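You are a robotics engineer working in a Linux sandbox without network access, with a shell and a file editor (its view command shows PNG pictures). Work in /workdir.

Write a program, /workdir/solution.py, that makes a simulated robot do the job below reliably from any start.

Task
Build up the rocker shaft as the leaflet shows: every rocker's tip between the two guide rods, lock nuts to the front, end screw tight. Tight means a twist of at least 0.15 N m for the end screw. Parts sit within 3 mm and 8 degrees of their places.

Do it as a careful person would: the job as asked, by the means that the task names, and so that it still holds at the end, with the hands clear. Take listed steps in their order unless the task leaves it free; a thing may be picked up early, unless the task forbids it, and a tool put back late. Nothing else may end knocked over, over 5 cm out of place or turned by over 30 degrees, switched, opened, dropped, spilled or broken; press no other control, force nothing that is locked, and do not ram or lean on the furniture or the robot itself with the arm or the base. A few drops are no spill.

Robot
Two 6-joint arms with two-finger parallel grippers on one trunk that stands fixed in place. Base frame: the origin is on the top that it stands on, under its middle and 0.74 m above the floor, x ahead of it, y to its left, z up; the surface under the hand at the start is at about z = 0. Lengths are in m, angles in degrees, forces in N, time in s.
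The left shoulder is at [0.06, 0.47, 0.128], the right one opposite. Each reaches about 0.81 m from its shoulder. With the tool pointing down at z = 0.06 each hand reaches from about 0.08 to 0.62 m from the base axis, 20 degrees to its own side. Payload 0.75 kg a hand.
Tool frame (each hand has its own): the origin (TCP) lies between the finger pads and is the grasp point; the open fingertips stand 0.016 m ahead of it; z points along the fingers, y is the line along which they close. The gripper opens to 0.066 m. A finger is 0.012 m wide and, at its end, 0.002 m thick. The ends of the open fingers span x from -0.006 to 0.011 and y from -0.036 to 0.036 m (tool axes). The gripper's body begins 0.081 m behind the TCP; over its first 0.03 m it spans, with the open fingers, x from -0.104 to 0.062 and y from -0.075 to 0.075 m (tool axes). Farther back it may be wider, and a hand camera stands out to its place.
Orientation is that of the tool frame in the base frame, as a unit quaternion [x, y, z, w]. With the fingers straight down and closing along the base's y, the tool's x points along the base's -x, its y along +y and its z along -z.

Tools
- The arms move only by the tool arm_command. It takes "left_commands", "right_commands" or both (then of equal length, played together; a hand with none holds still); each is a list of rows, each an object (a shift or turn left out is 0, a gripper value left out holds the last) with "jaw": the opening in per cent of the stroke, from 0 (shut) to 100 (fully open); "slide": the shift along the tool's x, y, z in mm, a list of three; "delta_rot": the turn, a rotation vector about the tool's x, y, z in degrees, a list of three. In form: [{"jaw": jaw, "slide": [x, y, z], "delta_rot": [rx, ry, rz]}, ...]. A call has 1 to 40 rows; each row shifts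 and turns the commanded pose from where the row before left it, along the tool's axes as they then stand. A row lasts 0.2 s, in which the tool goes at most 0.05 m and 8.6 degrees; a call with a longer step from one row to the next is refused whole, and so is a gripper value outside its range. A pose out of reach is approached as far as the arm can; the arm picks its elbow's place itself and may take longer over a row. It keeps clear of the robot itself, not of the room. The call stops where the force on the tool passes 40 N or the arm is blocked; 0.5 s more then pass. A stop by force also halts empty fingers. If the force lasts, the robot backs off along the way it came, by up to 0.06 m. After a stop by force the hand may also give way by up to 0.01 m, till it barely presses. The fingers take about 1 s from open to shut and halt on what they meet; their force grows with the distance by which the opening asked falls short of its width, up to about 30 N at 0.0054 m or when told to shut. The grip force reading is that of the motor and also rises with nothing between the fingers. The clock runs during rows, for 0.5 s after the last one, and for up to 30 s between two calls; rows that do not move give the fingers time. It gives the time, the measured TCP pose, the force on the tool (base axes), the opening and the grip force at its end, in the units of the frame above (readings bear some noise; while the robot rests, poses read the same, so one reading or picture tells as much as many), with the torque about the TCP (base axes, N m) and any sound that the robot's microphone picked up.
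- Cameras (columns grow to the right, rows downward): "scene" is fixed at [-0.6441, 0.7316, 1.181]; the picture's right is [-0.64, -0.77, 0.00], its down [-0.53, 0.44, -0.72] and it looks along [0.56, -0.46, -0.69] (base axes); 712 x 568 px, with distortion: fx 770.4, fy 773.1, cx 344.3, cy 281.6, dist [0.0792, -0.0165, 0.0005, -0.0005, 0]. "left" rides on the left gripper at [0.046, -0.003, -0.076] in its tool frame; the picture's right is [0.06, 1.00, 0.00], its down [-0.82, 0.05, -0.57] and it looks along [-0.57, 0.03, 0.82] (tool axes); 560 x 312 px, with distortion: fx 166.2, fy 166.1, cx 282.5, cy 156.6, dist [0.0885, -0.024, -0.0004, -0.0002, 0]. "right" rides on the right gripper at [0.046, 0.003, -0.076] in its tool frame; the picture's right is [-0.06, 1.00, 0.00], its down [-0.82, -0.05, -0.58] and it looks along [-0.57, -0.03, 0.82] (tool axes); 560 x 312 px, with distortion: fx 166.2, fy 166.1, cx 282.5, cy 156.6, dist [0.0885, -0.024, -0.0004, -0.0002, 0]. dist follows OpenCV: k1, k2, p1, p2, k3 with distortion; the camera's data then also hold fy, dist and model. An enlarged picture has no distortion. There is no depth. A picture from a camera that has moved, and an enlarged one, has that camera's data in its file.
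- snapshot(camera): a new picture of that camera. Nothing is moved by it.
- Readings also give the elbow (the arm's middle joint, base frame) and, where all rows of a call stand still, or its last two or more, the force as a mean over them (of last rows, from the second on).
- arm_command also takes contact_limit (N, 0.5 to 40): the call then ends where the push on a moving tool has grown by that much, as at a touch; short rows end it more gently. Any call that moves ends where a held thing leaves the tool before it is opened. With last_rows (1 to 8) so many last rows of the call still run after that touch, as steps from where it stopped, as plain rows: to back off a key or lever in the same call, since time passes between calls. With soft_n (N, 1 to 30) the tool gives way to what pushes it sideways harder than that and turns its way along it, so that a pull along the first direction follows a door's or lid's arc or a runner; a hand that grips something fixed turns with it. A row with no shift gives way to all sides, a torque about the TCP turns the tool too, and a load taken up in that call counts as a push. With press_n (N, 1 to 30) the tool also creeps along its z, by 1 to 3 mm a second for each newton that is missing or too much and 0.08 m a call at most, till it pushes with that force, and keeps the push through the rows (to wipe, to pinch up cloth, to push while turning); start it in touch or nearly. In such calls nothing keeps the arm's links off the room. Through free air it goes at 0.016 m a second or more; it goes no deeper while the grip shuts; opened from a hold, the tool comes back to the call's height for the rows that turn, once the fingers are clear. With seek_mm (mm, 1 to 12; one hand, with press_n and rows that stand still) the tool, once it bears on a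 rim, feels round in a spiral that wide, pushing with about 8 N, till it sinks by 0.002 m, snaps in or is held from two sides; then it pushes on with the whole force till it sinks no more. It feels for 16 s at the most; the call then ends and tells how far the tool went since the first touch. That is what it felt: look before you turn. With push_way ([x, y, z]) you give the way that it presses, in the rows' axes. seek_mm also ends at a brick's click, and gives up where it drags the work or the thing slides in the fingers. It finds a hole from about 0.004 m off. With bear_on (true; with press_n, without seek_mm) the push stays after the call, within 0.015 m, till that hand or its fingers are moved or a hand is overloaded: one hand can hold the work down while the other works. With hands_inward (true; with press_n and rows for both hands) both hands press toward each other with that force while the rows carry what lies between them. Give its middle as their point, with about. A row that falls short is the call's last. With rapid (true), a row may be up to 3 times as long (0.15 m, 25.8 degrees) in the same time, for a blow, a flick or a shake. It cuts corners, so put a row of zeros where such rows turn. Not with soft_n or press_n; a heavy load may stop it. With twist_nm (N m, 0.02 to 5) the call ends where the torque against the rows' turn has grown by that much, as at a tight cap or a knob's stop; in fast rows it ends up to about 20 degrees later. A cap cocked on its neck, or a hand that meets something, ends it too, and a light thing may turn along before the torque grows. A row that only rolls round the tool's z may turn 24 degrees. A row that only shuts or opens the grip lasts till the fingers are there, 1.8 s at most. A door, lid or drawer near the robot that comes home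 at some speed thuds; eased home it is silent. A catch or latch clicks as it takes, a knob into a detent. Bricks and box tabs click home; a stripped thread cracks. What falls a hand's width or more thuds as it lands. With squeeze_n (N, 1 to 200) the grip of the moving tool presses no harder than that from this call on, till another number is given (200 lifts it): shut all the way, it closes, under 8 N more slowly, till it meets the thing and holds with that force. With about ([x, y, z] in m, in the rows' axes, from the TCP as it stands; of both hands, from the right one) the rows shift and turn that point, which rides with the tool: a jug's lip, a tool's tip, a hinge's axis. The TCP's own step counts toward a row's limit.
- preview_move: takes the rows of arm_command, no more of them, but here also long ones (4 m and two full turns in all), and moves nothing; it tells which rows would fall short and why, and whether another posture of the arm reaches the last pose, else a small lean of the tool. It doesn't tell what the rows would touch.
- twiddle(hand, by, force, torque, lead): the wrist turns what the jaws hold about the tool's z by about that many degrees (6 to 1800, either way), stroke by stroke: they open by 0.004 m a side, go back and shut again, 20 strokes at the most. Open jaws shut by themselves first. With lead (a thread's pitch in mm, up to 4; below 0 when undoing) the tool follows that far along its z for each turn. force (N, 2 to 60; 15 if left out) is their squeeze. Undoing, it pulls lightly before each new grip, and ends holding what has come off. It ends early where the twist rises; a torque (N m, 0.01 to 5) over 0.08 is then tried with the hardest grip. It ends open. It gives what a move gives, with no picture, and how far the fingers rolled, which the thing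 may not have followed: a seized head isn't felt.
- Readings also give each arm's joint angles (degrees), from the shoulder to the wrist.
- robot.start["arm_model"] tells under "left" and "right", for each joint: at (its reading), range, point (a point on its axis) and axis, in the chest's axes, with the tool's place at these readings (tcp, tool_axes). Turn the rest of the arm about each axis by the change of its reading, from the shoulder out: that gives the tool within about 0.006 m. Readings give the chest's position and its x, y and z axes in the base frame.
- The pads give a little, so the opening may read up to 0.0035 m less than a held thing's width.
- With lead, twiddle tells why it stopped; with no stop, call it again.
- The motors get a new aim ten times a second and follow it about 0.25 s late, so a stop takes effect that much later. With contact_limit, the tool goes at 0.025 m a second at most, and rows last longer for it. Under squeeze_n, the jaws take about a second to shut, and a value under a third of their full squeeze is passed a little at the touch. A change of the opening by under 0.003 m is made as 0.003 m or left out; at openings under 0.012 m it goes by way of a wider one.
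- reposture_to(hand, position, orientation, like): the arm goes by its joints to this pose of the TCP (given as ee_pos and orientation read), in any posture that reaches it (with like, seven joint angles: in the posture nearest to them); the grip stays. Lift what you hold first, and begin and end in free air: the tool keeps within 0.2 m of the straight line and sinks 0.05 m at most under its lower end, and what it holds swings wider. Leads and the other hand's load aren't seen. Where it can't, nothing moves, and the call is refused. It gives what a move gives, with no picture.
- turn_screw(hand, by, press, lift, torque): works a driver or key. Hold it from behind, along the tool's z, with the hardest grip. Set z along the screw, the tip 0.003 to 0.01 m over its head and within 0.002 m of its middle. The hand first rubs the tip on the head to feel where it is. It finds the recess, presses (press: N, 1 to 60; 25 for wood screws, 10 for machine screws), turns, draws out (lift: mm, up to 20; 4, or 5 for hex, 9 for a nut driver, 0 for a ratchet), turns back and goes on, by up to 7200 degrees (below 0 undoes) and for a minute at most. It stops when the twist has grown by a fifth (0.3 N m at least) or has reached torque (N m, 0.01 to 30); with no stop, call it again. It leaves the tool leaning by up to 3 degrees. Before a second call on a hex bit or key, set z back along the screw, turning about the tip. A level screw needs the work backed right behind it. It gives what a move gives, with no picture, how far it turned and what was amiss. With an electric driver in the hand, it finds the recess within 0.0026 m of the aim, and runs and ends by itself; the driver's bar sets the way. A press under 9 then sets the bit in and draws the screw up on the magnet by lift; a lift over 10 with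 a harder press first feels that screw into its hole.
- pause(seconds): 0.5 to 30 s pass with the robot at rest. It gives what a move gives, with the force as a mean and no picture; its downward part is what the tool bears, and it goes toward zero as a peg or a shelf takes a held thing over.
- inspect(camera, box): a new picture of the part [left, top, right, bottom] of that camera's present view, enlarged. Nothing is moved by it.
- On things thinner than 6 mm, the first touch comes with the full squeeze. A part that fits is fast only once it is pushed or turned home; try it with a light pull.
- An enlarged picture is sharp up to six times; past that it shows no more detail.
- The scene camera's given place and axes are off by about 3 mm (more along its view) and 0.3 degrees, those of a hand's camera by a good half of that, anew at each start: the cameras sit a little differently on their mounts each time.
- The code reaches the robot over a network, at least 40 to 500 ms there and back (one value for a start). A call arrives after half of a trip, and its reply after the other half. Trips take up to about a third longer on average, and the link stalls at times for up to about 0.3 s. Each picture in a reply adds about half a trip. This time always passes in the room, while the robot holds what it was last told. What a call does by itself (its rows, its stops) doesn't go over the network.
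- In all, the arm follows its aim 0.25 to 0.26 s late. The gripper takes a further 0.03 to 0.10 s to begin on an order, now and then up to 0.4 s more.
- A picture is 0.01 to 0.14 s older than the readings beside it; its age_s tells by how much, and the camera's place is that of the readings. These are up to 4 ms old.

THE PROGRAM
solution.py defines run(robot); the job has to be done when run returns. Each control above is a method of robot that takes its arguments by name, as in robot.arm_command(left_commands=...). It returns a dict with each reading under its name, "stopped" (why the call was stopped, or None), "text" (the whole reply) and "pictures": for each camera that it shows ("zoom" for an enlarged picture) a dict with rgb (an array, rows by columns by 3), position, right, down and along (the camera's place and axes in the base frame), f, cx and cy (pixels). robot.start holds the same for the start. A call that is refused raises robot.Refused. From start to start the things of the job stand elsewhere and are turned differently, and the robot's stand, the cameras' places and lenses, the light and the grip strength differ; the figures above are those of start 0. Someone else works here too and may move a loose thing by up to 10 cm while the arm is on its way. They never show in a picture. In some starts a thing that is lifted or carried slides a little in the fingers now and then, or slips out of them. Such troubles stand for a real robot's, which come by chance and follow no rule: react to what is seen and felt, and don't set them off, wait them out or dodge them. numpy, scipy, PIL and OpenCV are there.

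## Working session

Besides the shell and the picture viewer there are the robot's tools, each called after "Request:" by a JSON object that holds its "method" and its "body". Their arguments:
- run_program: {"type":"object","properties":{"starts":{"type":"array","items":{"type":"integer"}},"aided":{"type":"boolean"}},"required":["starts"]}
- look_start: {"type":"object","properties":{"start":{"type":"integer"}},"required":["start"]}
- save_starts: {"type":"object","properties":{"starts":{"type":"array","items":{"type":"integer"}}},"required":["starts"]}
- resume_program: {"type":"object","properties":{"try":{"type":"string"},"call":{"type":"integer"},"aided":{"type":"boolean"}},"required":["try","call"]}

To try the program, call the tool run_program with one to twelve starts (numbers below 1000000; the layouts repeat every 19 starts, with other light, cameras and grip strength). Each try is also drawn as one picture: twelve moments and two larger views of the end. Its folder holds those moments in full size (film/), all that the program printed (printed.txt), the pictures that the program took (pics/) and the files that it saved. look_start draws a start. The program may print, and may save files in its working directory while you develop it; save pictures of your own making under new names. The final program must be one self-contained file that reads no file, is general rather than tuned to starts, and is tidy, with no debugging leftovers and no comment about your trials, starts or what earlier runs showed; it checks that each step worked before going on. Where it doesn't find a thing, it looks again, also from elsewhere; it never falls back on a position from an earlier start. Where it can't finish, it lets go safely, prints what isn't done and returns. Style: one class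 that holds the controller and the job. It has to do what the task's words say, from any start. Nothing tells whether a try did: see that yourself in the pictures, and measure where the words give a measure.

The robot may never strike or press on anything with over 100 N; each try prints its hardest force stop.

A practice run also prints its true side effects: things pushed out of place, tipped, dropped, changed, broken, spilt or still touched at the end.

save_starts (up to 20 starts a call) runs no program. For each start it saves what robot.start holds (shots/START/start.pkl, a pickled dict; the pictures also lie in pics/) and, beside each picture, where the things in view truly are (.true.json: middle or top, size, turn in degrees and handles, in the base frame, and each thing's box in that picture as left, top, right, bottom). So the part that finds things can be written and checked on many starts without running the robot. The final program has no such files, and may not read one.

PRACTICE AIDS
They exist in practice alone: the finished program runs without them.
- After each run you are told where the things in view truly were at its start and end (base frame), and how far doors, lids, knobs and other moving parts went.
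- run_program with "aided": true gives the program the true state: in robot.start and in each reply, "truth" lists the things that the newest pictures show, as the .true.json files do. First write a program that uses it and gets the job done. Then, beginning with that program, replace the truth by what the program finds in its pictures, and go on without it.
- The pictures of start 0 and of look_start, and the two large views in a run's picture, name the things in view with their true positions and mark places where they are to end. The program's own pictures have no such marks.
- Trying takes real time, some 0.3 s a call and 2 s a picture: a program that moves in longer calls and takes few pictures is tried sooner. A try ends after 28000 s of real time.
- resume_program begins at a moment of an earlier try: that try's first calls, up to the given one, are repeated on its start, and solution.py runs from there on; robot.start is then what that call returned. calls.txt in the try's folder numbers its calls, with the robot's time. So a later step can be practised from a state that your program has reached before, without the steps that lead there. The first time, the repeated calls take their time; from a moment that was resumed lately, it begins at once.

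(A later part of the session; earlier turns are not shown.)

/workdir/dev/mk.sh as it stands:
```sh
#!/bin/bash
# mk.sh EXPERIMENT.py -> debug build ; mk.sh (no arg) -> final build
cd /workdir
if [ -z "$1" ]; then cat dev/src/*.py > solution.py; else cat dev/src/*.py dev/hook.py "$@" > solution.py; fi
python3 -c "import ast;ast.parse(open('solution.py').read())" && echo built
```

```bash
cd /workdir/dev; cat mock.py | head -70
```

```text
# kinematic dry run of the whole job with perfect sight: mock.py LAYOUTS...
from t25 import *
import off,copy
off.SAG[:]=0;off.PLAY[:]=0;off.PLAY_BY_LOAD[:]=0
class Refused(Exception): pass
class Rob:
    Refused=Refused
    def __init__(s,start):
        s.start=start;s.r={k:v for k,v in start.items() if k!='pictures'};s.t=0;s.n=0;s.pics=0;s.cmd={};s.rolls=0
    def out(s):
        s.n+=1;s.t+=0.8;s.r['time_s']=s.t;return {**s.r,'stopped':None,'text':''}
    def put(s,hand,p,R):
        s.cmd[hand]=p,R;q=inverse(hand,p,R)
        if q is None or q[0]>77.5 or abs(q[5])>175 or q[4]>126: print('   !!reach',hand,q)
        s.r[hand+'_ee_pos']=p/1000;s.r[hand+'_orientation']=Rotation.from_matrix(R).as_quat();s.r[hand+'_joint angles']=np.insert(q,2,0)
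    def reposture_to(s,hand,position,orientation,like):
        s.put(hand,np.array(position)*1000,Rotation.from_quat(orientation).as_matrix());return s.out()
    def arm_command(s,squeeze_n=None,**kw):
        (k,rows),=kw.items();hand=k.split('_')[0]
        for row in rows:
            s.t+=0.2
            if 'jaw' in row:
                s.t+=0.8;w=row['jaw']*.66
                if w==0: w=s.b.width
                s.r[hand+'_gripper_width']=w/1000;continue
            assert np.linalg.norm(row['slide'])<=50 and (np.linalg.norm(row['delta_rot'])<=8.6 or np.linalg.norm(row['delta_rot'][:2])<.1),row
            p,R=s.cmd[hand];s.put(hand,p+R@row['slide'],R@from_rotvec(np.array(row['delta_rot'])))
        return s.out()
class Mock(ShaftBuilder):
    width=13
    def get_bearings(s):
        for hand in SIDE:
            s.take_turn(hand);s.travel(hand,s.pose_above(hand,s.jig.p+420*UP))
        s.survey(220)
    def photograph(s,hand,box): s.robot.pics+=1;s.robot.t+=.4;return None
    def track(s,view,bodies=None): return list(bodies or []),[]
    def update(s,view): pass
    def lose(s,x): pass
    def rake(s,x): p=x.p.copy();super().rake(x);print('   raked',x.kind,p,x.p,'key'*bool(s.the('key').hand))
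    def pick(s,plan): s.width=plan.grip.width;super().pick(plan)
    def gauge_screw(s,screw,hand):
        screw.R=turn(2,(CAP_TOP-screw.p[2])/1.25*-360+s.phase);s.width=13
    def find_standing_key(s,key,hand): pass
    def twist(s,hand): s.robot.rolls+=1;return 0.14 if s.robot.rolls<s.nroll else 0.7
    def recover(s):
        print('   MISHAP',s.step,sys.exc_info()[1],[f.name for f in traceback.extract_tb(sys.exc_info()[2])][1:]);super().recover()
    def persist(s,step,*a):
        s.step=(step.__name__,a,len(s.stack));t=s.robot.t;c=time.process_time();super().persist(step,*a);s.times.append((step.__name__,s.robot.t-t,time.process_time()-c))
for a in sys.argv[1:]:
    i=int(a);b0=setup(i);rob=Rob(b0.robot.start);b=Mock(rob);rob.b=b;b.times=[]
    rng=np.random.default_rng(i+int(time.time()));b.phase=rng.uniform(0,60);b.nroll=rng.integers(15,45)
    b.bodies,b.jig,b.key_home=b0.bodies,b0.jig,b0.key_home
    for x in b.bodies[2:]: b.doubt(x,ON_TABLE)
    for kind in b.missing():
        while kind in b.missing(): b.keep(b.new_body(kind,(330+60*len(b.missing()),200*b.jig.R[0,0],0),yaw_of(b.jig.R)-90));print('   added',kind)
    print('==',i,flush=True)
    try: b.build()
    except Exception: traceback.print_exc(file=sys.stdout)
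    T={}
    for n,t,c in b.times: T[n]=T.get(n,0)+np.array([t,c])
    print('   t %.0f calls %d pics %d'%(rob.t,rob.n,rob.pics),' '.join(f'{n}:{t[0]:.0f}/{t[1]:.0f}' for n,t in T.items()),flush=True)
```

```bash
cd /workdir/dev; sed -i 's/    def update(s,view): pass/    def update(s,view): pass\n    def agreement(s,view,body): return 1./' mock.py; timeout 500 python3 mock.py 3 | tail -3; cat e15.py; ./mk.sh dev/e15.py
```

```text
== 3
The rocker shaft is built up and its end screw is tight.
   t 1198 calls 473 pics 184 get_bearings:47/1 mount:790/18 check_seat:6/0 set_screw:44/1 run_screw_down:131/0 set_key:42/1 tighten:82/1 put_key_back:52/1 clear_hands:5/0


def main(b):
    b.build()
built
```

Request:
{"method": "run_program", "body": {"starts": [100,101,102,103,104,105,106,107,108,109,110,111], "aided": true}}

```text
start 100: the program ran to its end; ended at 762 s after 476 calls; force stops 0; side effects: none; picture: runs/040_start100/film.png
truly, at the start (base frame, m): thrust collar middle [0.028, -0.078, 0.005], turned -120.0 degrees; exhaust rocker middle [0.05, 0.207, 0.008], turned -88.0 degrees; shaft pedestal middle [0.106, -0.2, 0.01], turned -97.0 degrees; intake rocker middle [0.079, 0.09, 0.008], turned -73.0 degrees; spacer sleeve middle [0.237, -0.202, 0.01], turned -67.0 degrees; intake rocker middle [0.178, 0.148, 0.008], turned -72.0 degrees; shaft pedestal middle [0.304, -0.076, 0.01], turned -102.0 degrees; exhaust rocker middle [0.197, 0.25, 0.008], turned -119.0 degrees; spacer sleeve middle [0.328, -0.196, 0.01], turned -121.0 degrees; exhaust rocker middle [0.291, 0.295, 0.008], turned -105.0 degrees; shaft pedestal middle [0.385, -0.149, 0.01], turned -94.0 degrees; intake rocker middle [0.275, 0.159, 0.008], turned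 -84.0 degrees; thrust collar middle [0.218, -0.131, 0.005], turned -81.0 degrees; shaft end cap middle [0.228, -0.319, 0.006], turned -76.0 degrees; end screw middle [0.079, -0.323, 0.031], turned -109.0 degrees; leaflet middle [0.495, 0.303, 0.133], turned -107.0 degrees
truly, at the end (base frame, m): thrust collar middle [0.028, -0.078, 0.005], turned -120.0 degrees; exhaust rocker middle [0.199, -0.001, 0.198], turned -89.0 degrees; shaft pedestal middle [0.207, 0.005, 0.216], turned -91.0 degrees; intake rocker middle [0.25, 0.209, 0.008], turned -141.0 degrees; spacer sleeve middle [0.2, 0.005, 0.108], turned 149.0 degrees; intake rocker middle [0.198, 0.0, 0.126], turned -95.0 degrees; shaft pedestal middle [0.207, 0.005, 0.144], turned -91.0 degrees; exhaust rocker middle [0.199, -0.001, 0.162], turned -87.0 degrees; spacer sleeve middle [0.2, 0.005, 0.18], turned 116.0 degrees; exhaust rocker middle [0.199, -0.001, 0.054], turned -87.0 degrees; shaft pedestal middle [0.207, 0.005, 0.072], turned -94.0 degrees; intake rocker middle [0.199, -0.001, 0.09], turned -86.0 degrees; thrust collar middle [0.2, 0.005, 0.041], turned -180.0 degrees; shaft end cap middle [0.228, -0.319, 0.006], turned -76.0 degrees; end screw middle [0.079, -0.323, 0.031], turned -109.0 degrees; hex key middle [0.145, -0.345, 0.048], turned -109.0 degrees
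wn, setting the key, tightening, putting the key back.
[466 t=742 v151] MARK clear_hands 
[466 t=742 v151] PUT DOWN
[468 t=748 v152]  track intake GONE p [271.28 224.69  39.65] axis [-0.07 -0.11] yaw -119.9 agree 0.11 inhand [-4.22 -2.42 22.77] jig [200.91   8.1 ]
[469 t=750 v152]  slide [275.23 233.82  28.9 ] err [-0.54 -0.1  -0.23  0.18  0.33  0.02] F=[1.4, -1.7, 3.8] T=[0.15, 0.12, 0.01] w=24.6 g=26.9
[470 t=752 v152]  settle [-0.54 -0.1  -2.23  0.18  0.33  0.02] -> [ 0.64 -0.77 -0.25 -0.01 -0.15  0.01] 1 moves
[471 t=753 v152]  slide [275.23 233.82  19.4 ] err [ 0.15  0.13 -3.48  0.26 -0.15  0.06] F=[0.9, 1.6, 10.2] T=[0.2, 0.27, -0.07] w=24.6 g=27.0
[472 t=755 v152]  jaws 44.6 F=[3.7, -0.4, -0.2] T=[-0.02, 0.16, -0.05] w=44.7 g=0.0
[473 t=757 v152]  slide [275.24 233.79  62.83] err [ 1.07  0.68 -0.8  -0.01 -0.36  0.31] F=[0.5, 1.5, -6.7] T=[-0.13, -0.16, 0.0] w=44.7 g=0.1
[474 t=757 v153] LOSE intake [269.85 224.87   0.  ]
[474 t=757 v153] NEW intake [257.03 214.88   0.  ] -144

start 101: the program ran to its end; ended at 1179 s after 752 calls; force stops 0; side effects: none; picture: runs/040_start101/film.png
truly, at the start (base frame, m): thrust collar middle [0.152, -0.074, 0.005], turned -118.0 degrees; exhaust rocker middle [0.136, 0.313, 0.008], turned -122.0 degrees; shaft pedestal middle [0.081, -0.128, 0.01], turned -71.0 degrees; intake rocker middle [0.071, 0.117, 0.008], turned -83.0 degrees; spacer sleeve middle [0.028, -0.212, 0.01], turned -69.0 degrees; intake rocker middle [0.311, 0.098, 0.008], turned -87.0 degrees; shaft pedestal middle [0.219, -0.126, 0.01], turned -93.0 degrees; exhaust rocker middle [0.214, 0.274, 0.008], turned -101.0 degrees; spacer sleeve middle [0.31, -0.128, 0.01], turned -111.0 degrees; exhaust rocker middle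 [0.311, 0.327, 0.008], turned -103.0 degrees; shaft pedestal middle [0.293, -0.059, 0.01], turned -66.0 degrees; intake rocker middle [0.285, 0.199, 0.008], turned -89.0 degrees; thrust collar middle [0.21, -0.074, 0.005], turned -90.0 degrees; shaft end cap middle [0.356, -0.18, 0.006], turned -105.0 degrees; end screw middle [0.112, -0.312, 0.031], turned -60.0 degrees; hex key middle [0.173, -0.277, 0.048], turned -60.0 degrees
truly, at the end (base frame, m): thrust collar middle [0.2, 0.055, 0.041], turned 149.0 degrees; exhaust rocker middle [0.199, 0.049, 0.198], turned -90.0 degrees; shaft pedestal middle [0.207, 0.055, 0.216], turned -90.0 degrees; intake rocker middle [0.199, 0.049, 0.234], turned -90.0 degrees; spacer sleeve middle [0.2, 0.055, 0.18], turned 179.0 degrees; intake rocker middle [0.199, 0.049, 0.09], turned -86.0 degrees; shaft pedestal middle [0.207, 0.055, 0.144], turned -92.0 degrees; exhaust rocker middle [0.199, 0.049, 0.054], turned -88.0 degrees; spacer sleeve middle [0.2, 0.055, 0.108], turned 89.0 degrees; exhaust rocker middle [0.199, 0.049, 0.162], turned -89.0 degrees; shaft pedestal middle [0.207, 0.055, 0.072], turned -92.0 degrees; intake rocker middle [0.199, 0.049, 0.126], turned -85.0 degrees; thrust collar middle [0.2, 0.055, 0.247], turned -178.0 degrees; shaft end cap middle [0.2, 0.055, 0.259], turned 107.0 degrees; end screw middle [0.2, 0.055, 0.26], turned -157.0 degrees; hex key middle [0.172, -0.276, 0.048], turned -59.0 degrees
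F=[1.5, 1.6, 2.9] T=[-0.21, -0.07, -0.04] w=23.4 g=5.8
[745 t=1167 v206]  nudge z 19.0 err [ 0.52  1.33 -0.58  1.12  0.02 -0.96] F=[0.8, 0.6, 3.6] T=[-0.1, 0.06, 0.11] w=23.4 g=5.7
[746 t=1169 v206]  nudge z 12.5 err [-0.03  0.23 -0.26  0.32  0.43 -0.89] F=[0.6, 0.7, 3.0] T=[-0.14, 0.04, 0.06] w=23.4 g=5.6
[747 t=1170 v206]  nudge z 6.0 err [ 0.34  0.67  0.22  0.85  0.02 -0.95] F=[0.5, 0.5, 3.4] T=[-0.17, 0.04, -0.1] w=23.4 g=5.7
[748 t=1171 v206]  jaws 36 F=[1.4, 1.9, 2.8] T=[-0.17, -0.04, -0.03] w=36.5 g=0.0
[749 t=1173 v206]  slide [ 184.56 -220.81  115.12] err [ 0.87  1.02  0.36  0.08 -0.11 -0.13] F=[-2.7, -8.5, 0.5] T=[0.12, -0.09, 0.12] w=36.5 g=0.0
[750 t=1173 v207]  track key ok p [ 173.94 -271.96    4.31] axis [ 0.52 -0.84] yaw -58.9 agree 0.55   jig [194.9   59.56]
[750 t=1173 v207]  track block ok p [ 174.39 -272.21    0.01] axis [-0. -0.] yaw -58.5 agree 1.00   jig [194.9   59.56]
The rocker shaft is built up and its end screw is tight.
[750 t=1173 v207] MARK clear_hands

start 102: the program ran to its end; ended at 1262 s after 755 calls; force stops 0; side effects: none; picture: runs/040_start102/film.png
truly, at the start (base frame, m): thrust collar middle [0.097, -0.033, 0.005], turned -120.0 degrees; exhaust rocker middle [0.124, 0.127, 0.008], turned -63.0 degrees; shaft pedestal middle [0.143, -0.201, 0.01], turned -114.0 degrees; intake rocker middle [0.2, 0.155, 0.008], turned -93.0 degrees; spacer sleeve middle [0.088, -0.121, 0.01], turned -106.0 degrees; intake rocker middle [0.267, 0.147, 0.008], turned -75.0 degrees; shaft pedestal middle [0.263, -0.184, 0.01], turned -77.0 degrees; exhaust rocker middle [0.211, 0.269, 0.008], turned -80.0 degrees; spacer sleeve middle [0.167, -0.272, 0.01], turned -98.0 degrees; exhaust rocker middle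 [0.334, 0.253, 0.008], turned -87.0 degrees; shaft pedestal middle [0.431, -0.16, 0.01], turned -104.0 degrees; intake rocker middle [0.342, 0.09, 0.008], turned -79.0 degrees; thrust collar middle [0.368, -0.087, 0.005], turned -73.0 degrees; shaft end cap middle [0.415, -0.227, 0.006], turned -56.0 degrees; end screw middle [0.257, -0.327, 0.031], turned -95.0 degrees; hex key middle [0.327, -0.332, 0.048], turned -95.0 degrees
truly, at the end (base frame, m): thrust collar middle [0.25, 0.005, 0.247], turned 178.0 degrees; exhaust rocker middle [0.249, -0.001, 0.198], turned -90.0 degrees; shaft pedestal middle [0.257, 0.005, 0.144], turned -91.0 degrees; intake rocker middle [0.249, -0.001, 0.126], turned -92.0 degrees; spacer sleeve middle [0.25, 0.005, 0.18], turned 152.0 degrees; intake rocker middle [0.249, -0.001, 0.234], turned -90.0 degrees; shaft pedestal middle [0.257, 0.005, 0.216], turned -90.0 degrees; exhaust rocker middle [0.249, -0.001, 0.162], turned -85.0 degrees; spacer sleeve middle [0.25, 0.005, 0.108], turned 117.0 degrees; exhaust rocker middle [0.248, -0.001, 0.054], turned -95.0 degrees; intake rocker middle [0.249, -0.001, 0.09], turned -85.0 degrees; thrust collar middle [0.25, 0.005, 0.041], turned -150.0 degrees; shaft end cap middle [0.25, 0.005, 0.259], turned -59.0 degrees; end screw middle [0.25, 0.005, 0.26], turned 105.0 degrees; hex key middle [0.326, -0.334, 0.048], turned -93.0 degrees; screw block middle [0.291, -0.331, 0.018], turned -95.0 degrees
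=[0.0, 0.7, 2.1] T=[-0.15, -0.02, -0.05] w=15.4 g=7.3
[748 t=1246 v206]  nudge z 19.0 err [-1.48  0.64 -0.23  0.4   0.3   0.13] F=[7.9, 2.1, -0.7] T=[-0.08, 0.16, 0.03] w=15.4 g=7.4
[749 t=1247 v206]  nudge z 12.5 err [-1.36  0.72 -1.06  0.65  0.34 -1.15] F=[1.4, -0.6, 4.0] T=[-0.09, 0.14, 0.01] w=15.4 g=6.5
[750 t=1249 v206]  nudge z 6.0 err [ 0.8   1.03 -0.32  0.25 -0.93 -1.23] F=[-1.9, 1.9, 2.3] T=[-0.06, 0.02, 0.0] w=15.4 g=6.9
[751 t=1250 v206]  jaws 36 F=[-0.9, 1.2, 2.5] T=[-0.07, -0.05, 0.03] w=35.4 g=0.0
[752 t=1253 v206]  slide [ 329.49 -364.91  128.59] err [-0.91  0.6   0.29 -0.16  0.1   0.53] F=[-1.5, 0.9, -6.7] T=[0.07, -0.2, -0.03] w=35.4 g=0.0
[753 t=1253 v207]  track key ok p [ 330.48 -335.47    5.64] axis [-0.1  -0.95] yaw -92.8 agree 0.94   jig [253.91   1.83]
[753 t=1253 v207]  track block ok p [ 330.49 -335.43    0.  ] axis [0. 0.] yaw -94.2 agree 1.00   jig [253.91   1.83]
The rocker shaft is built up and its end screw is tight.
[753 t=1253 v207] MARK clear_hands

start 103: the program ran to its end; ended at 1369 s after 904 calls; force stops 0; side effects: none; picture: runs/040_start103/film.png
truly, at the start (base frame, m): thrust collar middle [0.098, -0.053, 0.005], turned -98.0 degrees; exhaust rocker middle [0.025, 0.186, 0.008], turned -122.0 degrees; shaft pedestal middle [0.054, -0.144, 0.01], turned -107.0 degrees; intake rocker middle [0.12, 0.154, 0.008], turned -122.0 degrees; spacer sleeve middle [0.233, -0.133, 0.01], turned -63.0 degrees; intake rocker middle [0.227, 0.184, 0.008], turned -90.0 degrees; shaft pedestal middle [0.335, -0.065, 0.01], turned -56.0 degrees; exhaust rocker middle [0.093, 0.296, 0.008], turned -88.0 degrees; spacer sleeve middle [0.33, -0.125, 0.01], turned -113.0 degrees; exhaust rocker middle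 [0.181, 0.33, 0.008], turned -120.0 degrees; shaft pedestal middle [0.425, -0.026, 0.01], turned -125.0 degrees; intake rocker middle [0.283, 0.222, 0.008], turned -100.0 degrees; thrust collar middle [0.326, 0.017, 0.005], turned -94.0 degrees; shaft end cap middle [0.231, -0.208, 0.006], turned -70.0 degrees; end screw middle [0.086, -0.277, 0.031], turned -115.0 degrees; leaflet middle [0.449, 0.325, 0.133], turned -98.0 degrees
truly, at the end (base frame, m): thrust collar middle [0.2, 0.055, 0.041], turned -179.0 degrees; exhaust rocker middle [0.198, 0.05, 0.162], turned -95.0 degrees; shaft pedestal middle [0.207, 0.055, 0.216], turned -90.0 degrees; intake rocker middle [0.199, 0.049, 0.09], turned -85.0 degrees; spacer sleeve middle [0.2, 0.055, 0.108], turned 143.0 degrees; intake rocker middle [0.199, 0.049, 0.234], turned -91.0 degrees; shaft pedestal middle [0.207, 0.055, 0.072], turned -91.0 degrees; exhaust rocker middle [0.199, 0.049, 0.198], turned -90.0 degrees; spacer sleeve middle [0.2, 0.055, 0.18], turned 86.0 degrees; exhaust rocker middle [0.199, 0.049, 0.054], turned -85.0 degrees; shaft pedestal middle [0.207, 0.055, 0.144], turned -92.0 degrees; intake rocker middle [0.198, 0.05, 0.126], turned -95.0 degrees; thrust collar middle [0.2, 0.055, 0.247], turned 14.0 degrees; shaft end cap middle [0.2, 0.055, 0.259], turned 126.0 degrees; end screw middle [0.2, 0.055, 0.26], turned 107.0 degrees; hex key middle [0.15, -0.307, 0.048], turned -114.0 degrees
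[0.6, 2.3, 3.8] T=[0.03, 0.19, -0.03] w=23.0 g=7.4
[897 t=1355 v242]  nudge z 19.0 err [ 0.98  0.14 -0.14  0.03 -0.27 -0.55] F=[1.9, 0.1, 4.3] T=[0.04, 0.16, -0.07] w=23.0 g=7.1
[898 t=1356 v242]  nudge z 12.5 err [ 0.86 -0.29  0.16  0.17 -0.7  -1.36] F=[1.3, -1.8, 4.4] T=[-0.01, 0.17, -0.07] w=23.0 g=7.0
[899 t=1357 v242]  nudge z 6.0 err [-0.07 -0.29 -0.12  0.34 -0.04 -1.67] F=[1.6, -0.2, 4.0] T=[0.03, 0.19, -0.08] w=23.0 g=7.0
[900 t=1359 v242]  jaws 36 F=[-2.2, 0.0, 0.5] T=[-0.04, -0.1, -0.15] w=36.0 g=0.0
[901 t=1362 v242]  slide [ 171.17 -341.75  119.83] err [ 0.03 -0.71 -0.31  0.09 -0.04 -0.51] F=[-2.1, 1.4, -6.2] T=[0.04, -0.13, -0.1] w=36.0 g=0.0
[902 t=1362 v243]  track key ok p [ 150.33 -304.05    5.17] axis [0.24 0.  ] yaw -112.4 agree 0.74   jig [200.11  56.64]
[902 t=1362 v243]  track block ok p [ 150.49 -303.76    0.  ] axis [-0.  0.] yaw -114.6 agree 1.00   jig [200.11  56.64]
The rocker shaft is built up and its end screw is tight.
[902 t=1362 v243] MARK clear_hands

start 104: the program ran to its end; ended at 1705 s after 960 calls; force stops 0; side effects: none; picture: runs/040_start104/film.png
truly, at the start (base frame, m): thrust collar middle [0.083, -0.021, 0.005], turned -63.0 degrees; exhaust rocker middle [0.102, 0.169, 0.008], turned -97.0 degrees; shaft pedestal middle [0.104, -0.113, 0.01], turned -82.0 degrees; intake rocker middle [0.135, 0.067, 0.008], turned -114.0 degrees; spacer sleeve middle [0.204, -0.217, 0.01], turned -91.0 degrees; intake rocker middle [0.194, 0.187, 0.008], turned -76.0 degrees; shaft pedestal middle [0.341, -0.131, 0.01], turned -75.0 degrees; exhaust rocker middle [0.242, 0.294, 0.008], turned -97.0 degrees; spacer sleeve middle [0.386, -0.194, 0.01], turned -105.0 degrees; exhaust rocker middle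 [0.259, 0.191, 0.008], turned -94.0 degrees; shaft pedestal middle [0.441, -0.112, 0.01], turned -91.0 degrees; intake rocker middle [0.391, 0.042, 0.008], turned -105.0 degrees; thrust collar middle [0.359, -0.062, 0.005], turned -123.0 degrees; shaft end cap middle [0.388, -0.252, 0.006], turned -76.0 degrees; end screw middle [0.27, -0.364, 0.031], turned -61.0 degrees; hex key middle [0.331, -0.33, 0.048], turned -61.0 degrees
truly, at the end (base frame, m): thrust collar middle [0.25, 0.005, 0.247], turned -120.0 degrees; exhaust rocker middle [0.249, -0.001, 0.198], turned -91.0 degrees; shaft pedestal middle [0.257, 0.005, 0.216], turned -90.0 degrees; intake rocker middle [0.249, -0.001, 0.09], turned -86.0 degrees; spacer sleeve middle [0.25, 0.005, 0.108], turned 121.0 degrees; intake rocker middle [0.249, -0.001, 0.126], turned -92.0 degrees; shaft pedestal middle [0.257, 0.005, 0.072], turned -90.0 degrees; exhaust rocker middle [0.248, 0.0, 0.162], turned -95.0 degrees; spacer sleeve middle [0.25, 0.005, 0.18], turned 120.0 degrees; exhaust rocker middle [0.249, -0.001, 0.054], turned -86.0 degrees; shaft pedestal middle [0.257, 0.005, 0.144], turned -92.0 degrees; intake rocker middle [0.249, -0.001, 0.234], turned -90.0 degrees; thrust collar middle [0.25, 0.005, 0.041], turned 180.0 degrees; shaft end cap middle [0.25, 0.005, 0.259], turned 167.0 degrees; end screw middle [0.25, 0.005, 0.26], turned 144.0 degrees; hex key middle [0.329, -0.331, 0.048], turned -58.0 degrees
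.1, 0.0, -0.5] T=[0.07, 0.15, 0.1] w=15.5 g=7.9
[953 t=1687 v247]  nudge z 19.0 err [ 3.12 -0.42  2.7   0.58 -1.61 -1.81] F=[2.1, -0.3, 5.9] T=[0.12, 0.18, -0.05] w=15.5 g=6.8
[954 t=1688 v247]  nudge z 12.5 err [ 0.74 -0.46 -2.2   0.83 -0.45 -1.39] F=[9.5, 1.8, -1.8] T=[0.06, 0.16, -0.05] w=15.5 g=7.1
[955 t=1690 v247]  nudge z 6.0 err [ 6.39 -1.56  4.67  0.6  -2.95 -1.94] F=[-2.5, -1.0, 6.9] T=[-0.03, 0.09, 0.04] w=16.0 g=6.0
[956 t=1691 v247]  jaws 36 F=[0.7, -0.4, 2.7] T=[0.12, 0.14, 0.03] w=36.0 g=0.1
[957 t=1694 v247]  slide [ 339.65 -347.35  121.48] err [ -9.47  -0.59 -10.27  -0.28   1.11  -0.35] F=[-1.2, 0.4, -5.7] T=[0.16, -0.2, 0.0] w=36.0 g=0.1
[958 t=1694 v248]  track key ok p [ 326.36 -329.57    5.81] axis [-0.07 -0.15] yaw -58.1 agree 0.97   jig [245.04   5.36]
[958 t=1694 v248]  track block ok p [ 326.63 -328.79   -0.02] axis [ 0. -0.] yaw -61.2 agree 0.93   jig [245.04   5.36]
The rocker shaft is built up and its end screw is tight.
[958 t=1694 v248] MARK clear_hands

start 105: the program ran to its end; ended at 1149 s after 757 calls; force stops 0; side effects: none; picture: runs/040_start105/film.png
truly, at the start (base frame, m): thrust collar middle [0.06, -0.063, 0.005], turned -114.0 degrees; exhaust rocker middle [0.072, 0.239, 0.008], turned -121.0 degrees; shaft pedestal middle [0.127, -0.132, 0.01], turned -100.0 degrees; intake rocker middle [0.151, 0.185, 0.008], turned -85.0 degrees; spacer sleeve middle [0.22, -0.259, 0.01], turned -89.0 degrees; intake rocker middle [0.227, 0.208, 0.008], turned -91.0 degrees; shaft pedestal middle [0.274, -0.062, 0.01], turned -93.0 degrees; exhaust rocker middle [0.171, 0.35, 0.008], turned -74.0 degrees; spacer sleeve middle [0.226, -0.139, 0.01], turned -54.0 degrees; exhaust rocker middle [0.293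, 0.35, 0.008], turned -127.0 degrees; shaft pedestal middle [0.378, -0.117, 0.01], turned -75.0 degrees; intake rocker middle [0.383, 0.071, 0.008], turned -111.0 degrees; thrust collar middle [0.113, -0.074, 0.005], turned -73.0 degrees; shaft end cap middle [0.206, -0.212, 0.006], turned -88.0 degrees; end screw middle [0.084, -0.293, 0.031], turned -115.0 degrees; leaflet middle [0.504, 0.408, 0.133], turned -102.0 degrees
truly, at the end (base frame, m): thrust collar middle [0.2, 0.055, 0.247], turned 164.0 degrees; exhaust rocker middle [0.199, 0.049, 0.162], turned -86.0 degrees; shaft pedestal middle [0.207, 0.055, 0.216], turned -91.0 degrees; intake rocker middle [0.199, 0.049, 0.126], turned -89.0 degrees; spacer sleeve middle [0.2, 0.055, 0.108], turned 117.0 degrees; intake rocker middle [0.199, 0.049, 0.09], turned -86.0 degrees; shaft pedestal middle [0.207, 0.055, 0.144], turned -92.0 degrees; exhaust rocker middle [0.199, 0.049, 0.198], turned -88.0 degrees; spacer sleeve middle [0.2, 0.055, 0.18], turned 152.0 degrees; exhaust rocker middle [0.199, 0.049, 0.054], turned -86.0 degrees; shaft pedestal middle [0.207, 0.055, 0.072], turned -93.0 degrees; intake rocker middle [0.199, 0.049, 0.234], turned -91.0 degrees; thrust collar middle [0.2, 0.055, 0.041], turned -120.0 degrees; shaft end cap middle [0.2, 0.055, 0.259], turned 135.0 degrees; end screw middle [0.2, 0.055, 0.26], turned 98.0 degrees; hex key middle [0.147, -0.322, 0.048], turned -113.0 degrees
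3, 2.4, 3.5] T=[-0.14, 0.01, 0.07] w=23.3 g=7.5
[750 t=1138 v209]  nudge z 19.0 err [ 0.29 -0.18 -0.74  0.28 -0.52  0.5 ] F=[-0.2, 1.4, 3.5] T=[-0.07, 0.16, 0.02] w=23.3 g=7.2
[751 t=1139 v209]  nudge z 12.5 err [ 1.43  0.2   0.15  0.   -0.32  0.79] F=[0.7, 1.7, 4.1] T=[-0.15, 0.08, 0.05] w=23.3 g=7.0
[752 t=1140 v209]  nudge z 6.0 err [ 0.5  -0.13 -0.59  0.07 -0.42  0.75] F=[0.0, 2.4, 3.5] T=[-0.16, 0.14, -0.05] w=23.3 g=7.2
[753 t=1142 v209]  jaws 36 F=[0.4, 1.6, 1.9] T=[-0.11, -0.09, -0.01] w=36.2 g=0.0
[754 t=1144 v209]  slide [ 196.53 -306.51  118.61] err [ 1.65  1.02  0.97  0.07 -0.13 -0.15] F=[-7.6, -2.7, -1.5] T=[0.16, -0.13, -0.06] w=36.2 g=0.1
[755 t=1144 v210]  track key ok p [ 148.97 -318.64    5.4 ] axis [ 0.09 -0.47] yaw -115.0 agree 0.69   jig [199.74  58.36]
[755 t=1144 v210]  track block ok p [ 148.81 -319.21    0.  ] axis [-0. -0.] yaw -115.0 agree 1.00   jig [199.74  58.36]
The rocker shaft is built up and its end screw is tight.
[755 t=1144 v210] MARK clear_hands

start 106: the program ran to its end; ended at 1349 s after 807 calls; force stops 0; side effects: none; picture: runs/040_start106/film.png
truly, at the start (base frame, m): thrust collar middle [0.068, -0.074, 0.005], turned -68.0 degrees; exhaust rocker middle [-0.02, 0.187, 0.008], turned -99.0 degrees; shaft pedestal middle [0.098, -0.15, 0.01], turned -68.0 degrees; intake rocker middle [0.048, 0.121, 0.008], turned -108.0 degrees; spacer sleeve middle [-0.002, -0.115, 0.01], turned -56.0 degrees; intake rocker middle [0.138, 0.205, 0.008], turned -85.0 degrees; shaft pedestal middle [0.265, -0.07, 0.01], turned -94.0 degrees; exhaust rocker middle [0.063, 0.273, 0.008], turned -55.0 degrees; spacer sleeve middle [0.235, -0.154, 0.01], turned -58.0 degrees; exhaust rocker middle [0.205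, 0.357, 0.008], turned -62.0 degrees; shaft pedestal middle [0.334, -0.02, 0.01], turned -56.0 degrees; intake rocker middle [0.304, 0.07, 0.008], turned -127.0 degrees; thrust collar middle [0.184, -0.061, 0.005], turned -90.0 degrees; shaft end cap middle [0.342, -0.106, 0.006], turned -73.0 degrees; end screw middle [0.22, -0.283, 0.031], turned -79.0 degrees; leaflet middle [0.438, 0.43, 0.133], turned -89.0 degrees
truly, at the end (base frame, m): thrust collar middle [0.15, 0.055, 0.247], turned -132.0 degrees; exhaust rocker middle [0.149, 0.049, 0.198], turned -90.0 degrees; shaft pedestal middle [0.157, 0.055, 0.144], turned -92.0 degrees; intake rocker middle [0.149, 0.049, 0.234], turned -91.0 degrees; spacer sleeve middle [0.15, 0.055, 0.18], turned -133.0 degrees; intake rocker middle [0.148, 0.049, 0.126], turned -94.0 degrees; shaft pedestal middle [0.157, 0.055, 0.216], turned -91.0 degrees; exhaust rocker middle [0.148, 0.049, 0.162], turned -93.0 degrees; spacer sleeve middle [0.15, 0.055, 0.108], turned -180.0 degrees; exhaust rocker middle [0.148, 0.05, 0.054], turned -95.0 degrees; shaft pedestal middle [0.157, 0.055, 0.072], turned -88.0 degrees; intake rocker middle [0.149, 0.049, 0.09], turned -85.0 degrees; thrust collar middle [0.15, 0.056, 0.041], turned -150.0 degrees; shaft end cap middle [0.15, 0.055, 0.259], turned 123.0 degrees; end screw middle [0.15, 0.055, 0.26], turned 117.0 degrees; hex key middle [0.288, -0.269, 0.048], turned 114.0 degrees
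=[9.8, 7.0, -1.8] T=[-0.07, 0.11, 0.1] w=23.4 g=5.8
[800 t=1337 v221]  nudge z 19.0 err [ 0.65  0.79  0.58  1.21 -0.2   0.21] F=[0.7, -0.1, 2.8] T=[0.08, 0.07, 0.08] w=23.4 g=5.2
[801 t=1338 v221]  nudge z 12.5 err [-0.07 -0.55 -0.57  0.54 -0.13 -0.32] F=[1.2, 1.4, 2.9] T=[-0.1, 0.12, -0.15] w=23.4 g=5.9
[802 t=1339 v221]  nudge z 6.0 err [ 0.04 -1.24 -1.4   0.09  0.13 -0.55] F=[1.9, 0.7, 3.6] T=[-0.06, 0.14, -0.05] w=23.4 g=6.2
[803 t=1340 v221]  jaws 36 F=[2.5, 2.1, 3.1] T=[-0.09, 0.15, -0.08] w=36.3 g=0.0
[804 t=1343 v221]  slide [ 309.52 -228.25  117.61] err [ 1.3   0.44 -0.02  0.14 -0.52 -0.25] F=[-8.8, -9.8, -0.8] T=[0.07, -0.13, -0.05] w=36.3 g=0.1
[805 t=1343 v222]  track key ok p [ 291.02 -276.32    4.39] axis [ 0.53 -0.21] yaw 112.3 agree 0.76   jig [155.92  48.42]
[805 t=1343 v222]  track block ok p [ 291.19 -276.53   -0.02] axis [ 0. -0.] yaw -79.5 agree 0.87   jig [155.92  48.42]
The rocker shaft is built up and its end screw is tight.
[805 t=1343 v222] MARK clear_hands

start 107: the program ran to its end; ended at 1408 s after 839 calls; force stops 0; side effects: none; picture: runs/040_start107/film.png
truly, at the start (base frame, m): thrust collar middle [0.101, -0.003, 0.005], turned -118.0 degrees; exhaust rocker middle [0.054, 0.291, 0.008], turned -59.0 degrees; shaft pedestal middle [0.048, -0.127, 0.01], turned -101.0 degrees; intake rocker middle [0.1, 0.135, 0.008], turned -97.0 degrees; spacer sleeve middle [0.27, -0.102, 0.01], turned -130.0 degrees; intake rocker middle [0.209, 0.204, 0.008], turned -74.0 degrees; shaft pedestal middle [0.2, -0.13, 0.01], turned -99.0 degrees; exhaust rocker middle [0.187, 0.334, 0.008], turned -97.0 degrees; spacer sleeve middle [0.345, -0.169, 0.01], turned -120.0 degrees; exhaust rocker middle [0.268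, 0.323, 0.008], turned -94.0 degrees; shaft pedestal middle [0.379, -0.021, 0.01], turned -104.0 degrees; intake rocker middle [0.314, 0.127, 0.008], turned -110.0 degrees; thrust collar middle [0.318, 0.022, 0.005], turned -71.0 degrees; shaft end cap middle [0.324, -0.092, 0.006], turned -82.0 degrees; end screw middle [0.15, -0.346, 0.031], turned -64.0 degrees; hex key middle [0.214, -0.316, 0.048], turned -64.0 degrees
truly, at the end (base frame, m): thrust collar middle [0.2, 0.055, 0.247], turned -150.0 degrees; exhaust rocker middle [0.199, 0.049, 0.198], turned -90.0 degrees; shaft pedestal middle [0.207, 0.055, 0.216], turned -90.0 degrees; intake rocker middle [0.199, 0.049, 0.126], turned -90.0 degrees; spacer sleeve middle [0.2, 0.055, 0.108], turned 59.0 degrees; intake rocker middle [0.199, 0.049, 0.09], turned -85.0 degrees; shaft pedestal middle [0.207, 0.055, 0.144], turned -92.0 degrees; exhaust rocker middle [0.198, 0.049, 0.162], turned -94.0 degrees; spacer sleeve middle [0.2, 0.055, 0.18], turned 106.0 degrees; exhaust rocker middle [0.198, 0.049, 0.054], turned -95.0 degrees; shaft pedestal middle [0.207, 0.055, 0.072], turned -92.0 degrees; intake rocker middle [0.199, 0.049, 0.234], turned -90.0 degrees; thrust collar middle [0.2, 0.055, 0.041], turned -120.0 degrees; shaft end cap middle [0.2, 0.055, 0.259], turned 174.0 degrees; end screw middle [0.2, 0.055, 0.26], turned 162.0 degrees; hex key middle [0.213, -0.316, 0.048], turned -64.0 degrees
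=[0.7, -2.5, 3.7] T=[0.11, 0.04, 0.12] w=15.4 g=7.7
[832 t=1390 v226]  nudge z 19.0 err [-1.02  0.34 -1.19  0.3   0.2  -1.27] F=[0.3, -0.9, 3.1] T=[0.08, 0.12, -0.05] w=15.4 g=7.1
[833 t=1392 v226]  nudge z 12.5 err [ 0.25  0.05 -0.77  0.19 -0.59 -1.78] F=[0.2, -2.6, 3.3] T=[0.08, 0.08, -0.04] w=15.4 g=7.7
[834 t=1393 v226]  nudge z 6.0 err [ 0.   -0.68 -0.61 -0.13 -0.46 -0.23] F=[0.7, 0.5, 4.4] T=[-0.08, 0.14, 0.11] w=15.4 g=7.8
[835 t=1394 v226]  jaws 36 F=[5.8, 1.0, -0.4] T=[-0.01, 0.12, 0.09] w=35.4 g=0.1
[836 t=1397 v226]  slide [ 229.45 -350.87  116.73] err [ 1.64  0.43  1.34 -0.08 -0.34 -0.11] F=[-1.1, 1.1, -6.5] T=[0.03, -0.23, -0.09] w=35.4 g=0.1
[837 t=1397 v227]  track key ok p [ 211.22 -315.29    5.28] axis [ 0.38 -0.71] yaw -63.9 agree 0.93   jig [196.07  55.08]
[837 t=1397 v227]  track block ok p [ 210.97 -315.18   -0.01] axis [-0.  0.] yaw -63.8 agree 1.00   jig [196.07  55.08]
The rocker shaft is built up and its end screw is tight.
[837 t=1397 v227] MARK clear_hands

start 108: the program ran to its end; ended at 1747 s after 956 calls; force stops 0; side effects: none; picture: runs/040_start108/film.png
truly, at the start (base frame, m): thrust collar middle [0.216, 0.138, 0.005], turned 108.0 degrees; exhaust rocker middle [0.255, -0.285, 0.008], turned 118.0 degrees; shaft pedestal middle [0.32, 0.167, 0.01], turned 56.0 degrees; intake rocker middle [0.296, -0.138, 0.008], turned 130.0 degrees; spacer sleeve middle [0.214, 0.253, 0.01], turned 96.0 degrees; intake rocker middle [0.2, -0.182, 0.008], turned 80.0 degrees; shaft pedestal middle [0.2, 0.196, 0.01], turned 73.0 degrees; exhaust rocker middle [0.14, -0.301, 0.008], turned 94.0 degrees; spacer sleeve middle [0.076, 0.183, 0.01], turned 97.0 degrees; exhaust rocker middle [0.05, -0.298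, 0.008], turned 71.0 degrees; intake rocker middle [0.109, -0.185, 0.008], turned 77.0 degrees; thrust collar middle [0.033, 0.087, 0.005], turned 86.0 degrees; shaft end cap middle [0.091, 0.248, 0.006], turned 125.0 degrees; end screw middle [0.241, 0.32, 0.031], turned 83.0 degrees; hex key middle [0.172, 0.329, 0.048], turned 83.0 degrees; screw block middle [0.206, 0.324, 0.018], turned 83.0 degrees
truly, at the end (base frame, m): thrust collar middle [0.15, -0.005, 0.041], turned -118.0 degrees; exhaust rocker middle [0.151, 0.001, 0.054], turned 89.0 degrees; shaft pedestal middle [0.143, -0.005, 0.072], turned 91.0 degrees; intake rocker middle [0.151, 0.001, 0.09], turned 94.0 degrees; spacer sleeve middle [0.15, -0.005, 0.108], turned -150.0 degrees; intake rocker middle [0.151, 0.001, 0.126], turned 92.0 degrees; shaft pedestal middle [0.143, -0.005, 0.144], turned 88.0 degrees; exhaust rocker middle [0.152, 0.001, 0.162], turned 88.0 degrees; spacer sleeve middle [0.15, -0.005, 0.18], turned 180.0 degrees; exhaust rocker middle [0.151, 0.001, 0.198], turned 90.0 degrees; shaft pedestal middle [0.143, -0.005, 0.216], turned 91.0 degrees; intake rocker middle [0.151, 0.001, 0.234], turned 90.0 degrees; thrust collar middle [0.15, -0.005, 0.247], turned 142.0 degrees; shaft end cap middle [0.15, -0.005, 0.259], turned -121.0 degrees; end screw middle [0.15, -0.005, 0.26], turned 141.0 degrees; hex key middle [0.169, 0.328, 0.048], turned -95.0 degrees
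0.71] F=[3.8, -2.4, 1.2] T=[0.0, 0.15, 0.02] w=23.4 g=5.6
[949 t=1730 v259]  nudge z 19.0 err [ 0.52 -0.12  0.05  0.02 -0.87 -0.65] F=[-0.1, 0.8, 3.8] T=[0.05, 0.18, 0.05] w=23.4 g=5.8
[950 t=1732 v259]  nudge z 12.5 err [ 0.92 -0.04  0.46  0.24 -0.28 -0.29] F=[-0.5, 1.7, 3.0] T=[-0.05, 0.12, 0.03] w=23.4 g=6.3
[951 t=1733 v259]  nudge z 6.0 err [ 1.23  0.46 -0.05  0.39 -0.85 -0.23] F=[-1.1, 1.5, 2.4] T=[0.06, 0.15, 0.05] w=23.4 g=5.9
[952 t=1735 v259]  jaws 36 F=[-1.4, 0.5, 0.6] T=[-0.09, -0.07, 0.08] w=36.5 g=0.1
[953 t=1737 v259]  slide [206.85 366.8  113.67] err [-0.42 -0.79  0.34  0.2  -0.25  0.05] F=[-6.9, -0.7, 0.0] T=[-0.05, -0.18, 0.06] w=36.5 g=0.1
[954 t=1737 v260]  track key ok p [166.08 328.1    4.53] axis [-0.28 -0.82] yaw -97.1 agree 0.73   jig [142.91  -5.35]
[954 t=1737 v260]  track block ok p [166.28 327.46  -0.01] axis [ 0.01 -0.  ] yaw 83.0 agree 0.91   jig [142.91  -5.35]
The rocker shaft is built up and its end screw is tight.
[954 t=1737 v260] MARK clear_hands

start 109: the program ran to its end; ended at 1317 s after 844 calls; force stops 0; side effects: none; picture: runs/040_start109/film.png
truly, at the start (base frame, m): thrust collar middle [0.126, -0.041, 0.005], turned -74.0 degrees; shaft pedestal middle [0.069, -0.111, 0.01], turned -93.0 degrees; intake rocker middle [0.071, 0.145, 0.008], turned -103.0 degrees; spacer sleeve middle [0.198, -0.132, 0.01], turned -68.0 degrees; intake rocker middle [0.308, 0.09, 0.008], turned -61.0 degrees; shaft pedestal middle [0.364, -0.054, 0.01], turned -67.0 degrees; exhaust rocker middle [0.183, 0.219, 0.008], turned -54.0 degrees; spacer sleeve middle [0.135, -0.149, 0.01], turned -116.0 degrees; exhaust rocker middle [0.236, 0.349, 0.008], turned -64.0 degrees; shaft pedestal middle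 [0.273, -0.149, 0.01], turned -60.0 degrees; intake rocker middle [0.273, 0.244, 0.008], turned -109.0 degrees; thrust collar middle [0.301, -0.052, 0.005], turned -68.0 degrees; shaft end cap middle [0.21, -0.194, 0.006], turned -118.0 degrees; end screw middle [0.09, -0.303, 0.031], turned -67.0 degrees; hex key middle [0.155, -0.276, 0.048], turned -67.0 degrees; leaflet middle [0.466, 0.4, 0.133], turned -92.0 degrees
truly, at the end (base frame, m): thrust collar middle [0.2, 0.055, 0.247], turned -104.0 degrees; exhaust rocker middle [0.199, 0.049, 0.198], turned -90.0 degrees; shaft pedestal middle [0.207, 0.055, 0.216], turned -91.0 degrees; intake rocker middle [0.199, 0.049, 0.234], turned -90.0 degrees; spacer sleeve middle [0.2, 0.055, 0.108], turned -176.0 degrees; intake rocker middle [0.198, 0.049, 0.126], turned -95.0 degrees; shaft pedestal middle [0.207, 0.055, 0.072], turned -92.0 degrees; exhaust rocker middle [0.199, 0.049, 0.054], turned -87.0 degrees; spacer sleeve middle [0.2, 0.055, 0.18], turned 104.0 degrees; exhaust rocker middle [0.199, 0.049, 0.162], turned -85.0 degrees; shaft pedestal middle [0.207, 0.055, 0.144], turned -92.0 degrees; intake rocker middle [0.199, 0.049, 0.09], turned -86.0 degrees; thrust collar middle [0.2, 0.055, 0.041], turned -149.0 degrees; shaft end cap middle [0.2, 0.055, 0.259], turned 89.0 degrees; end screw middle [0.2, 0.055, 0.26], turned 168.0 degrees; hex key middle [0.155, -0.274, 0.048], turned 115.0 degrees
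.01] F=[1.5, -0.5, 1.7] T=[-0.1, 0.11, 0.03] w=23.2 g=7.8
[837 t=1306 v229]  nudge z 19.0 err [ 0.48  0.22 -0.92 -0.01  0.    0.2 ] F=[2.0, 1.5, 3.6] T=[0.03, 0.09, 0.04] w=23.2 g=7.3
[838 t=1307 v229]  nudge z 12.5 err [ 0.48  0.18 -0.11  0.36 -0.1   0.35] F=[-0.7, -0.1, 2.4] T=[-0.09, 0.02, 0.01] w=23.2 g=7.9
[839 t=1308 v229]  nudge z 6.0 err [ 0.14 -0.28 -1.57  0.44 -0.16  0.33] F=[0.3, 1.4, 4.0] T=[-0.17, 0.05, -0.03] w=23.2 g=7.5
[840 t=1309 v229]  jaws 36 F=[-0.1, 1.5, 2.9] T=[-0.09, 0.03, 0.05] w=36.1 g=0.1
[841 t=1312 v229]  slide [ 163.18 -226.67  116.11] err [ 0.45  0.69 -0.39  0.01  0.08  0.34] F=[-5.4, -8.4, 0.0] T=[0.2, -0.18, 0.05] w=36.1 g=0.1
[842 t=1312 v230]  track key ok p [ 146.73 -279.57    5.35] axis [0.42 0.45] yaw 112.5 agree 0.69   jig [195.45  50.27]
[842 t=1312 v230]  track block ok p [ 146.92 -279.76   -0.01] axis [0. 0.] yaw -67.6 agree 0.99   jig [195.45  50.27]
The rocker shaft is built up and its end screw is tight.
[842 t=1312 v230] MARK clear_hands

start 110: the program ran to its end; ended at 1653 s after 910 calls; force stops 3, the hardest at 52 N; side effects: none; picture: runs/040_start110/film.png
truly, at the start (base frame, m): thrust collar middle [0.062, -0.059, 0.005], turned -69.0 degrees; exhaust rocker middle [0.062, 0.221, 0.008], turned -118.0 degrees; shaft pedestal middle [0.084, -0.129, 0.01], turned -100.0 degrees; intake rocker middle [0.142, 0.2, 0.008], turned -87.0 degrees; spacer sleeve middle [0.093, -0.239, 0.01], turned -95.0 degrees; intake rocker middle [0.084, 0.07, 0.008], turned -77.0 degrees; shaft pedestal middle [0.343, -0.018, 0.01], turned -101.0 degrees; exhaust rocker middle [0.199, 0.305, 0.008], turned -54.0 degrees; spacer sleeve middle [0.343, -0.149, 0.01], turned -101.0 degrees; exhaust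 rocker middle [0.276, 0.296, 0.008], turned -84.0 degrees; shaft pedestal middle [0.408, -0.091, 0.01], turned -59.0 degrees; intake rocker middle [0.212, 0.187, 0.008], turned -80.0 degrees; thrust collar middle [0.294, 0.039, 0.005], turned -102.0 degrees; shaft end cap middle [0.395, -0.156, 0.006], turned -53.0 degrees; end screw middle [0.159, -0.31, 0.031], turned -85.0 degrees; hex key middle [0.229, -0.303, 0.048], turned -85.0 degrees
truly, at the end (base frame, m): thrust collar middle [0.2, 0.055, 0.041], turned -180.0 degrees; exhaust rocker middle [0.199, 0.049, 0.162], turned -87.0 degrees; shaft pedestal middle [0.207, 0.055, 0.216], turned -91.0 degrees; intake rocker middle [0.199, 0.049, 0.126], turned -85.0 degrees; spacer sleeve middle [0.2, 0.055, 0.18], turned 135.0 degrees; intake rocker middle [0.198, 0.049, 0.234], turned -96.0 degrees; shaft pedestal middle [0.207, 0.055, 0.144], turned -90.0 degrees; exhaust rocker middle [0.199, 0.049, 0.198], turned -91.0 degrees; spacer sleeve middle [0.2, 0.055, 0.108], turned 120.0 degrees; exhaust rocker middle [0.199, 0.049, 0.054], turned -85.0 degrees; shaft pedestal middle [0.207, 0.055, 0.072], turned -91.0 degrees; intake rocker middle [0.199, 0.049, 0.09], turned -85.0 degrees; thrust collar middle [0.2, 0.055, 0.247], turned -23.0 degrees; shaft end cap middle [0.2, 0.055, 0.259], turned -145.0 degrees; end screw middle [0.2, 0.055, 0.26], turned 102.0 degrees; screw block middle [0.194, -0.307, 0.018], turned -84.0 degrees
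_command]  stops so far: 4, the hardest at 52 N
[906 t=1642 v269]  slide [305.15 218.84  20.7 ] err [ 0.23 -0.11  0.94 -0.08 -0.34 -0.23] F=[0.6, -1.6, 2.1] T=[0.12, 0.07, 0.11] w=5.5 g=25.7
[906 t=1642 v269] LAND key [330.89 203.88   2.55] z axis [-0.86  0.5   0.07] tool lean 30
   [907 arm_command]  stops so far: 4, the hardest at 52 N
[907 t=1643 v269]  jaws 25.5 F=[1.9, -3.4, 1.7] T=[0.07, 0.07, 0.13] w=25.4 g=0.1
   [908 arm_command]  stops so far: 4, the hardest at 52 N
[908 t=1646 v269]  slide [323.14 208.86  52.46] err [ 0.06  0.18 -0.21  0.21 -0.11  0.12] F=[-7.0, 5.2, -0.4] T=[-0.13, -0.01, -0.06] w=25.4 g=0.1
[908 t=1646 v269] LOSE key [330.89 203.88   2.55]
[908 t=1646 v269] MISHAP no grip on the key reaches its place ['put_key_back', 'fetch']
Stopped: no grip on the key reaches its place. Not done: putting the key back.
[908 t=1646 v269] MARK clear_hands 
   [909 arm_command]  stops so far: 4, the hardest at 52 N
   [910 arm_command]  stops so far: 4, the hardest at 52 N

start 111: the program ran to its end; ended at 1503 s after 821 calls; force stops 0; side effects: none; picture: runs/040_start111/film.png
truly, at the start (base frame, m): thrust collar middle [0.15, -0.005, 0.005], turned -119.0 degrees; exhaust rocker middle [0.074, 0.184, 0.008], turned -116.0 degrees; shaft pedestal middle [0.092, -0.095, 0.01], turned -84.0 degrees; intake rocker middle [0.087, 0.083, 0.008], turned -102.0 degrees; spacer sleeve middle [0.079, -0.257, 0.01], turned -69.0 degrees; intake rocker middle [0.208, 0.153, 0.008], turned -115.0 degrees; shaft pedestal middle [0.171, -0.184, 0.01], turned -94.0 degrees; exhaust rocker middle [0.195, 0.283, 0.008], turned -96.0 degrees; spacer sleeve middle [0.17, -0.238, 0.01], turned -98.0 degrees; exhaust rocker middle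 [0.253, 0.252, 0.008], turned -97.0 degrees; shaft pedestal middle [0.48, -0.109, 0.01], turned -58.0 degrees; intake rocker middle [0.375, 0.079, 0.008], turned -85.0 degrees; thrust collar middle [0.226, -0.126, 0.005], turned -108.0 degrees; shaft end cap middle [0.275, -0.21, 0.006], turned -52.0 degrees; end screw middle [0.29, -0.388, 0.031], turned -68.0 degrees; hex key middle [0.355, -0.361, 0.048], turned -68.0 degrees
truly, at the end (base frame, m): thrust collar middle [0.25, 0.005, 0.247], turned -177.0 degrees; exhaust rocker middle [0.249, -0.001, 0.198], turned -90.0 degrees; shaft pedestal middle [0.257, 0.005, 0.216], turned -90.0 degrees; intake rocker middle [0.249, -0.001, 0.234], turned -89.0 degrees; spacer sleeve middle [0.25, 0.005, 0.18], turned 164.0 degrees; intake rocker middle [0.249, -0.001, 0.09], turned -85.0 degrees; shaft pedestal middle [0.257, 0.005, 0.144], turned -92.0 degrees; exhaust rocker middle [0.249, -0.001, 0.162], turned -85.0 degrees; spacer sleeve middle [0.25, 0.005, 0.108], turned 123.0 degrees; exhaust rocker middle [0.249, -0.001, 0.054], turned -89.0 degrees; shaft pedestal middle [0.257, 0.004, 0.072], turned -93.0 degrees; intake rocker middle [0.249, -0.001, 0.126], turned -86.0 degrees; thrust collar middle [0.25, 0.005, 0.041], turned -180.0 degrees; shaft end cap middle [0.25, 0.005, 0.259], turned -56.0 degrees; end screw middle [0.25, 0.005, 0.26], turned 172.0 degrees; hex key middle [0.353, -0.36, 0.048], turned -69.0 degrees
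.0, -0.3, 2.0] T=[-0.13, 0.13, 0.01] w=23.5 g=5.9
[814 t=1486 v225]  nudge z 19.0 err [ 0.8   0.23  0.49  0.15 -0.47  0.74] F=[2.4, -0.5, 3.8] T=[0.08, 0.13, 0.13] w=23.5 g=6.5
[815 t=1488 v225]  nudge z 12.5 err [ 0.8   0.03 -0.14  0.29 -0.67  1.  ] F=[-0.6, -0.4, 3.0] T=[0.1, -0.02, 0.02] w=23.5 g=5.9
[816 t=1489 v225]  nudge z 6.0 err [ 0.64 -0.07 -0.07 -0.21 -0.87  0.74] F=[-3.0, -0.1, 2.4] T=[-0.18, -0.06, -0.05] w=23.5 g=5.8
[817 t=1490 v225]  jaws 36 F=[-1.7, -0.3, 2.9] T=[-0.12, 0.17, -0.02] w=36.4 g=0.0
[818 t=1493 v225]  slide [ 395.74 -387.36  113.52] err [ 0.89  0.3  -0.63 -0.05 -0.28 -0.05] F=[-12.2, 1.0, -0.1] T=[0.14, -0.22, 0.0] w=36.4 g=0.0
[819 t=1493 v226]  track key ok p [ 350.2  -361.      4.28] axis [-0.75  1.54] yaw -67.3 agree 0.74   jig [247.67   5.15]
[819 t=1493 v226]  track block ok p [ 350.03 -360.28   -0.02] axis [0. 0.] yaw -67.7 agree 0.93   jig [247.67   5.15]
The rocker shaft is built up and its end screw is tight.
[819 t=1493 v226] MARK clear_hands
```

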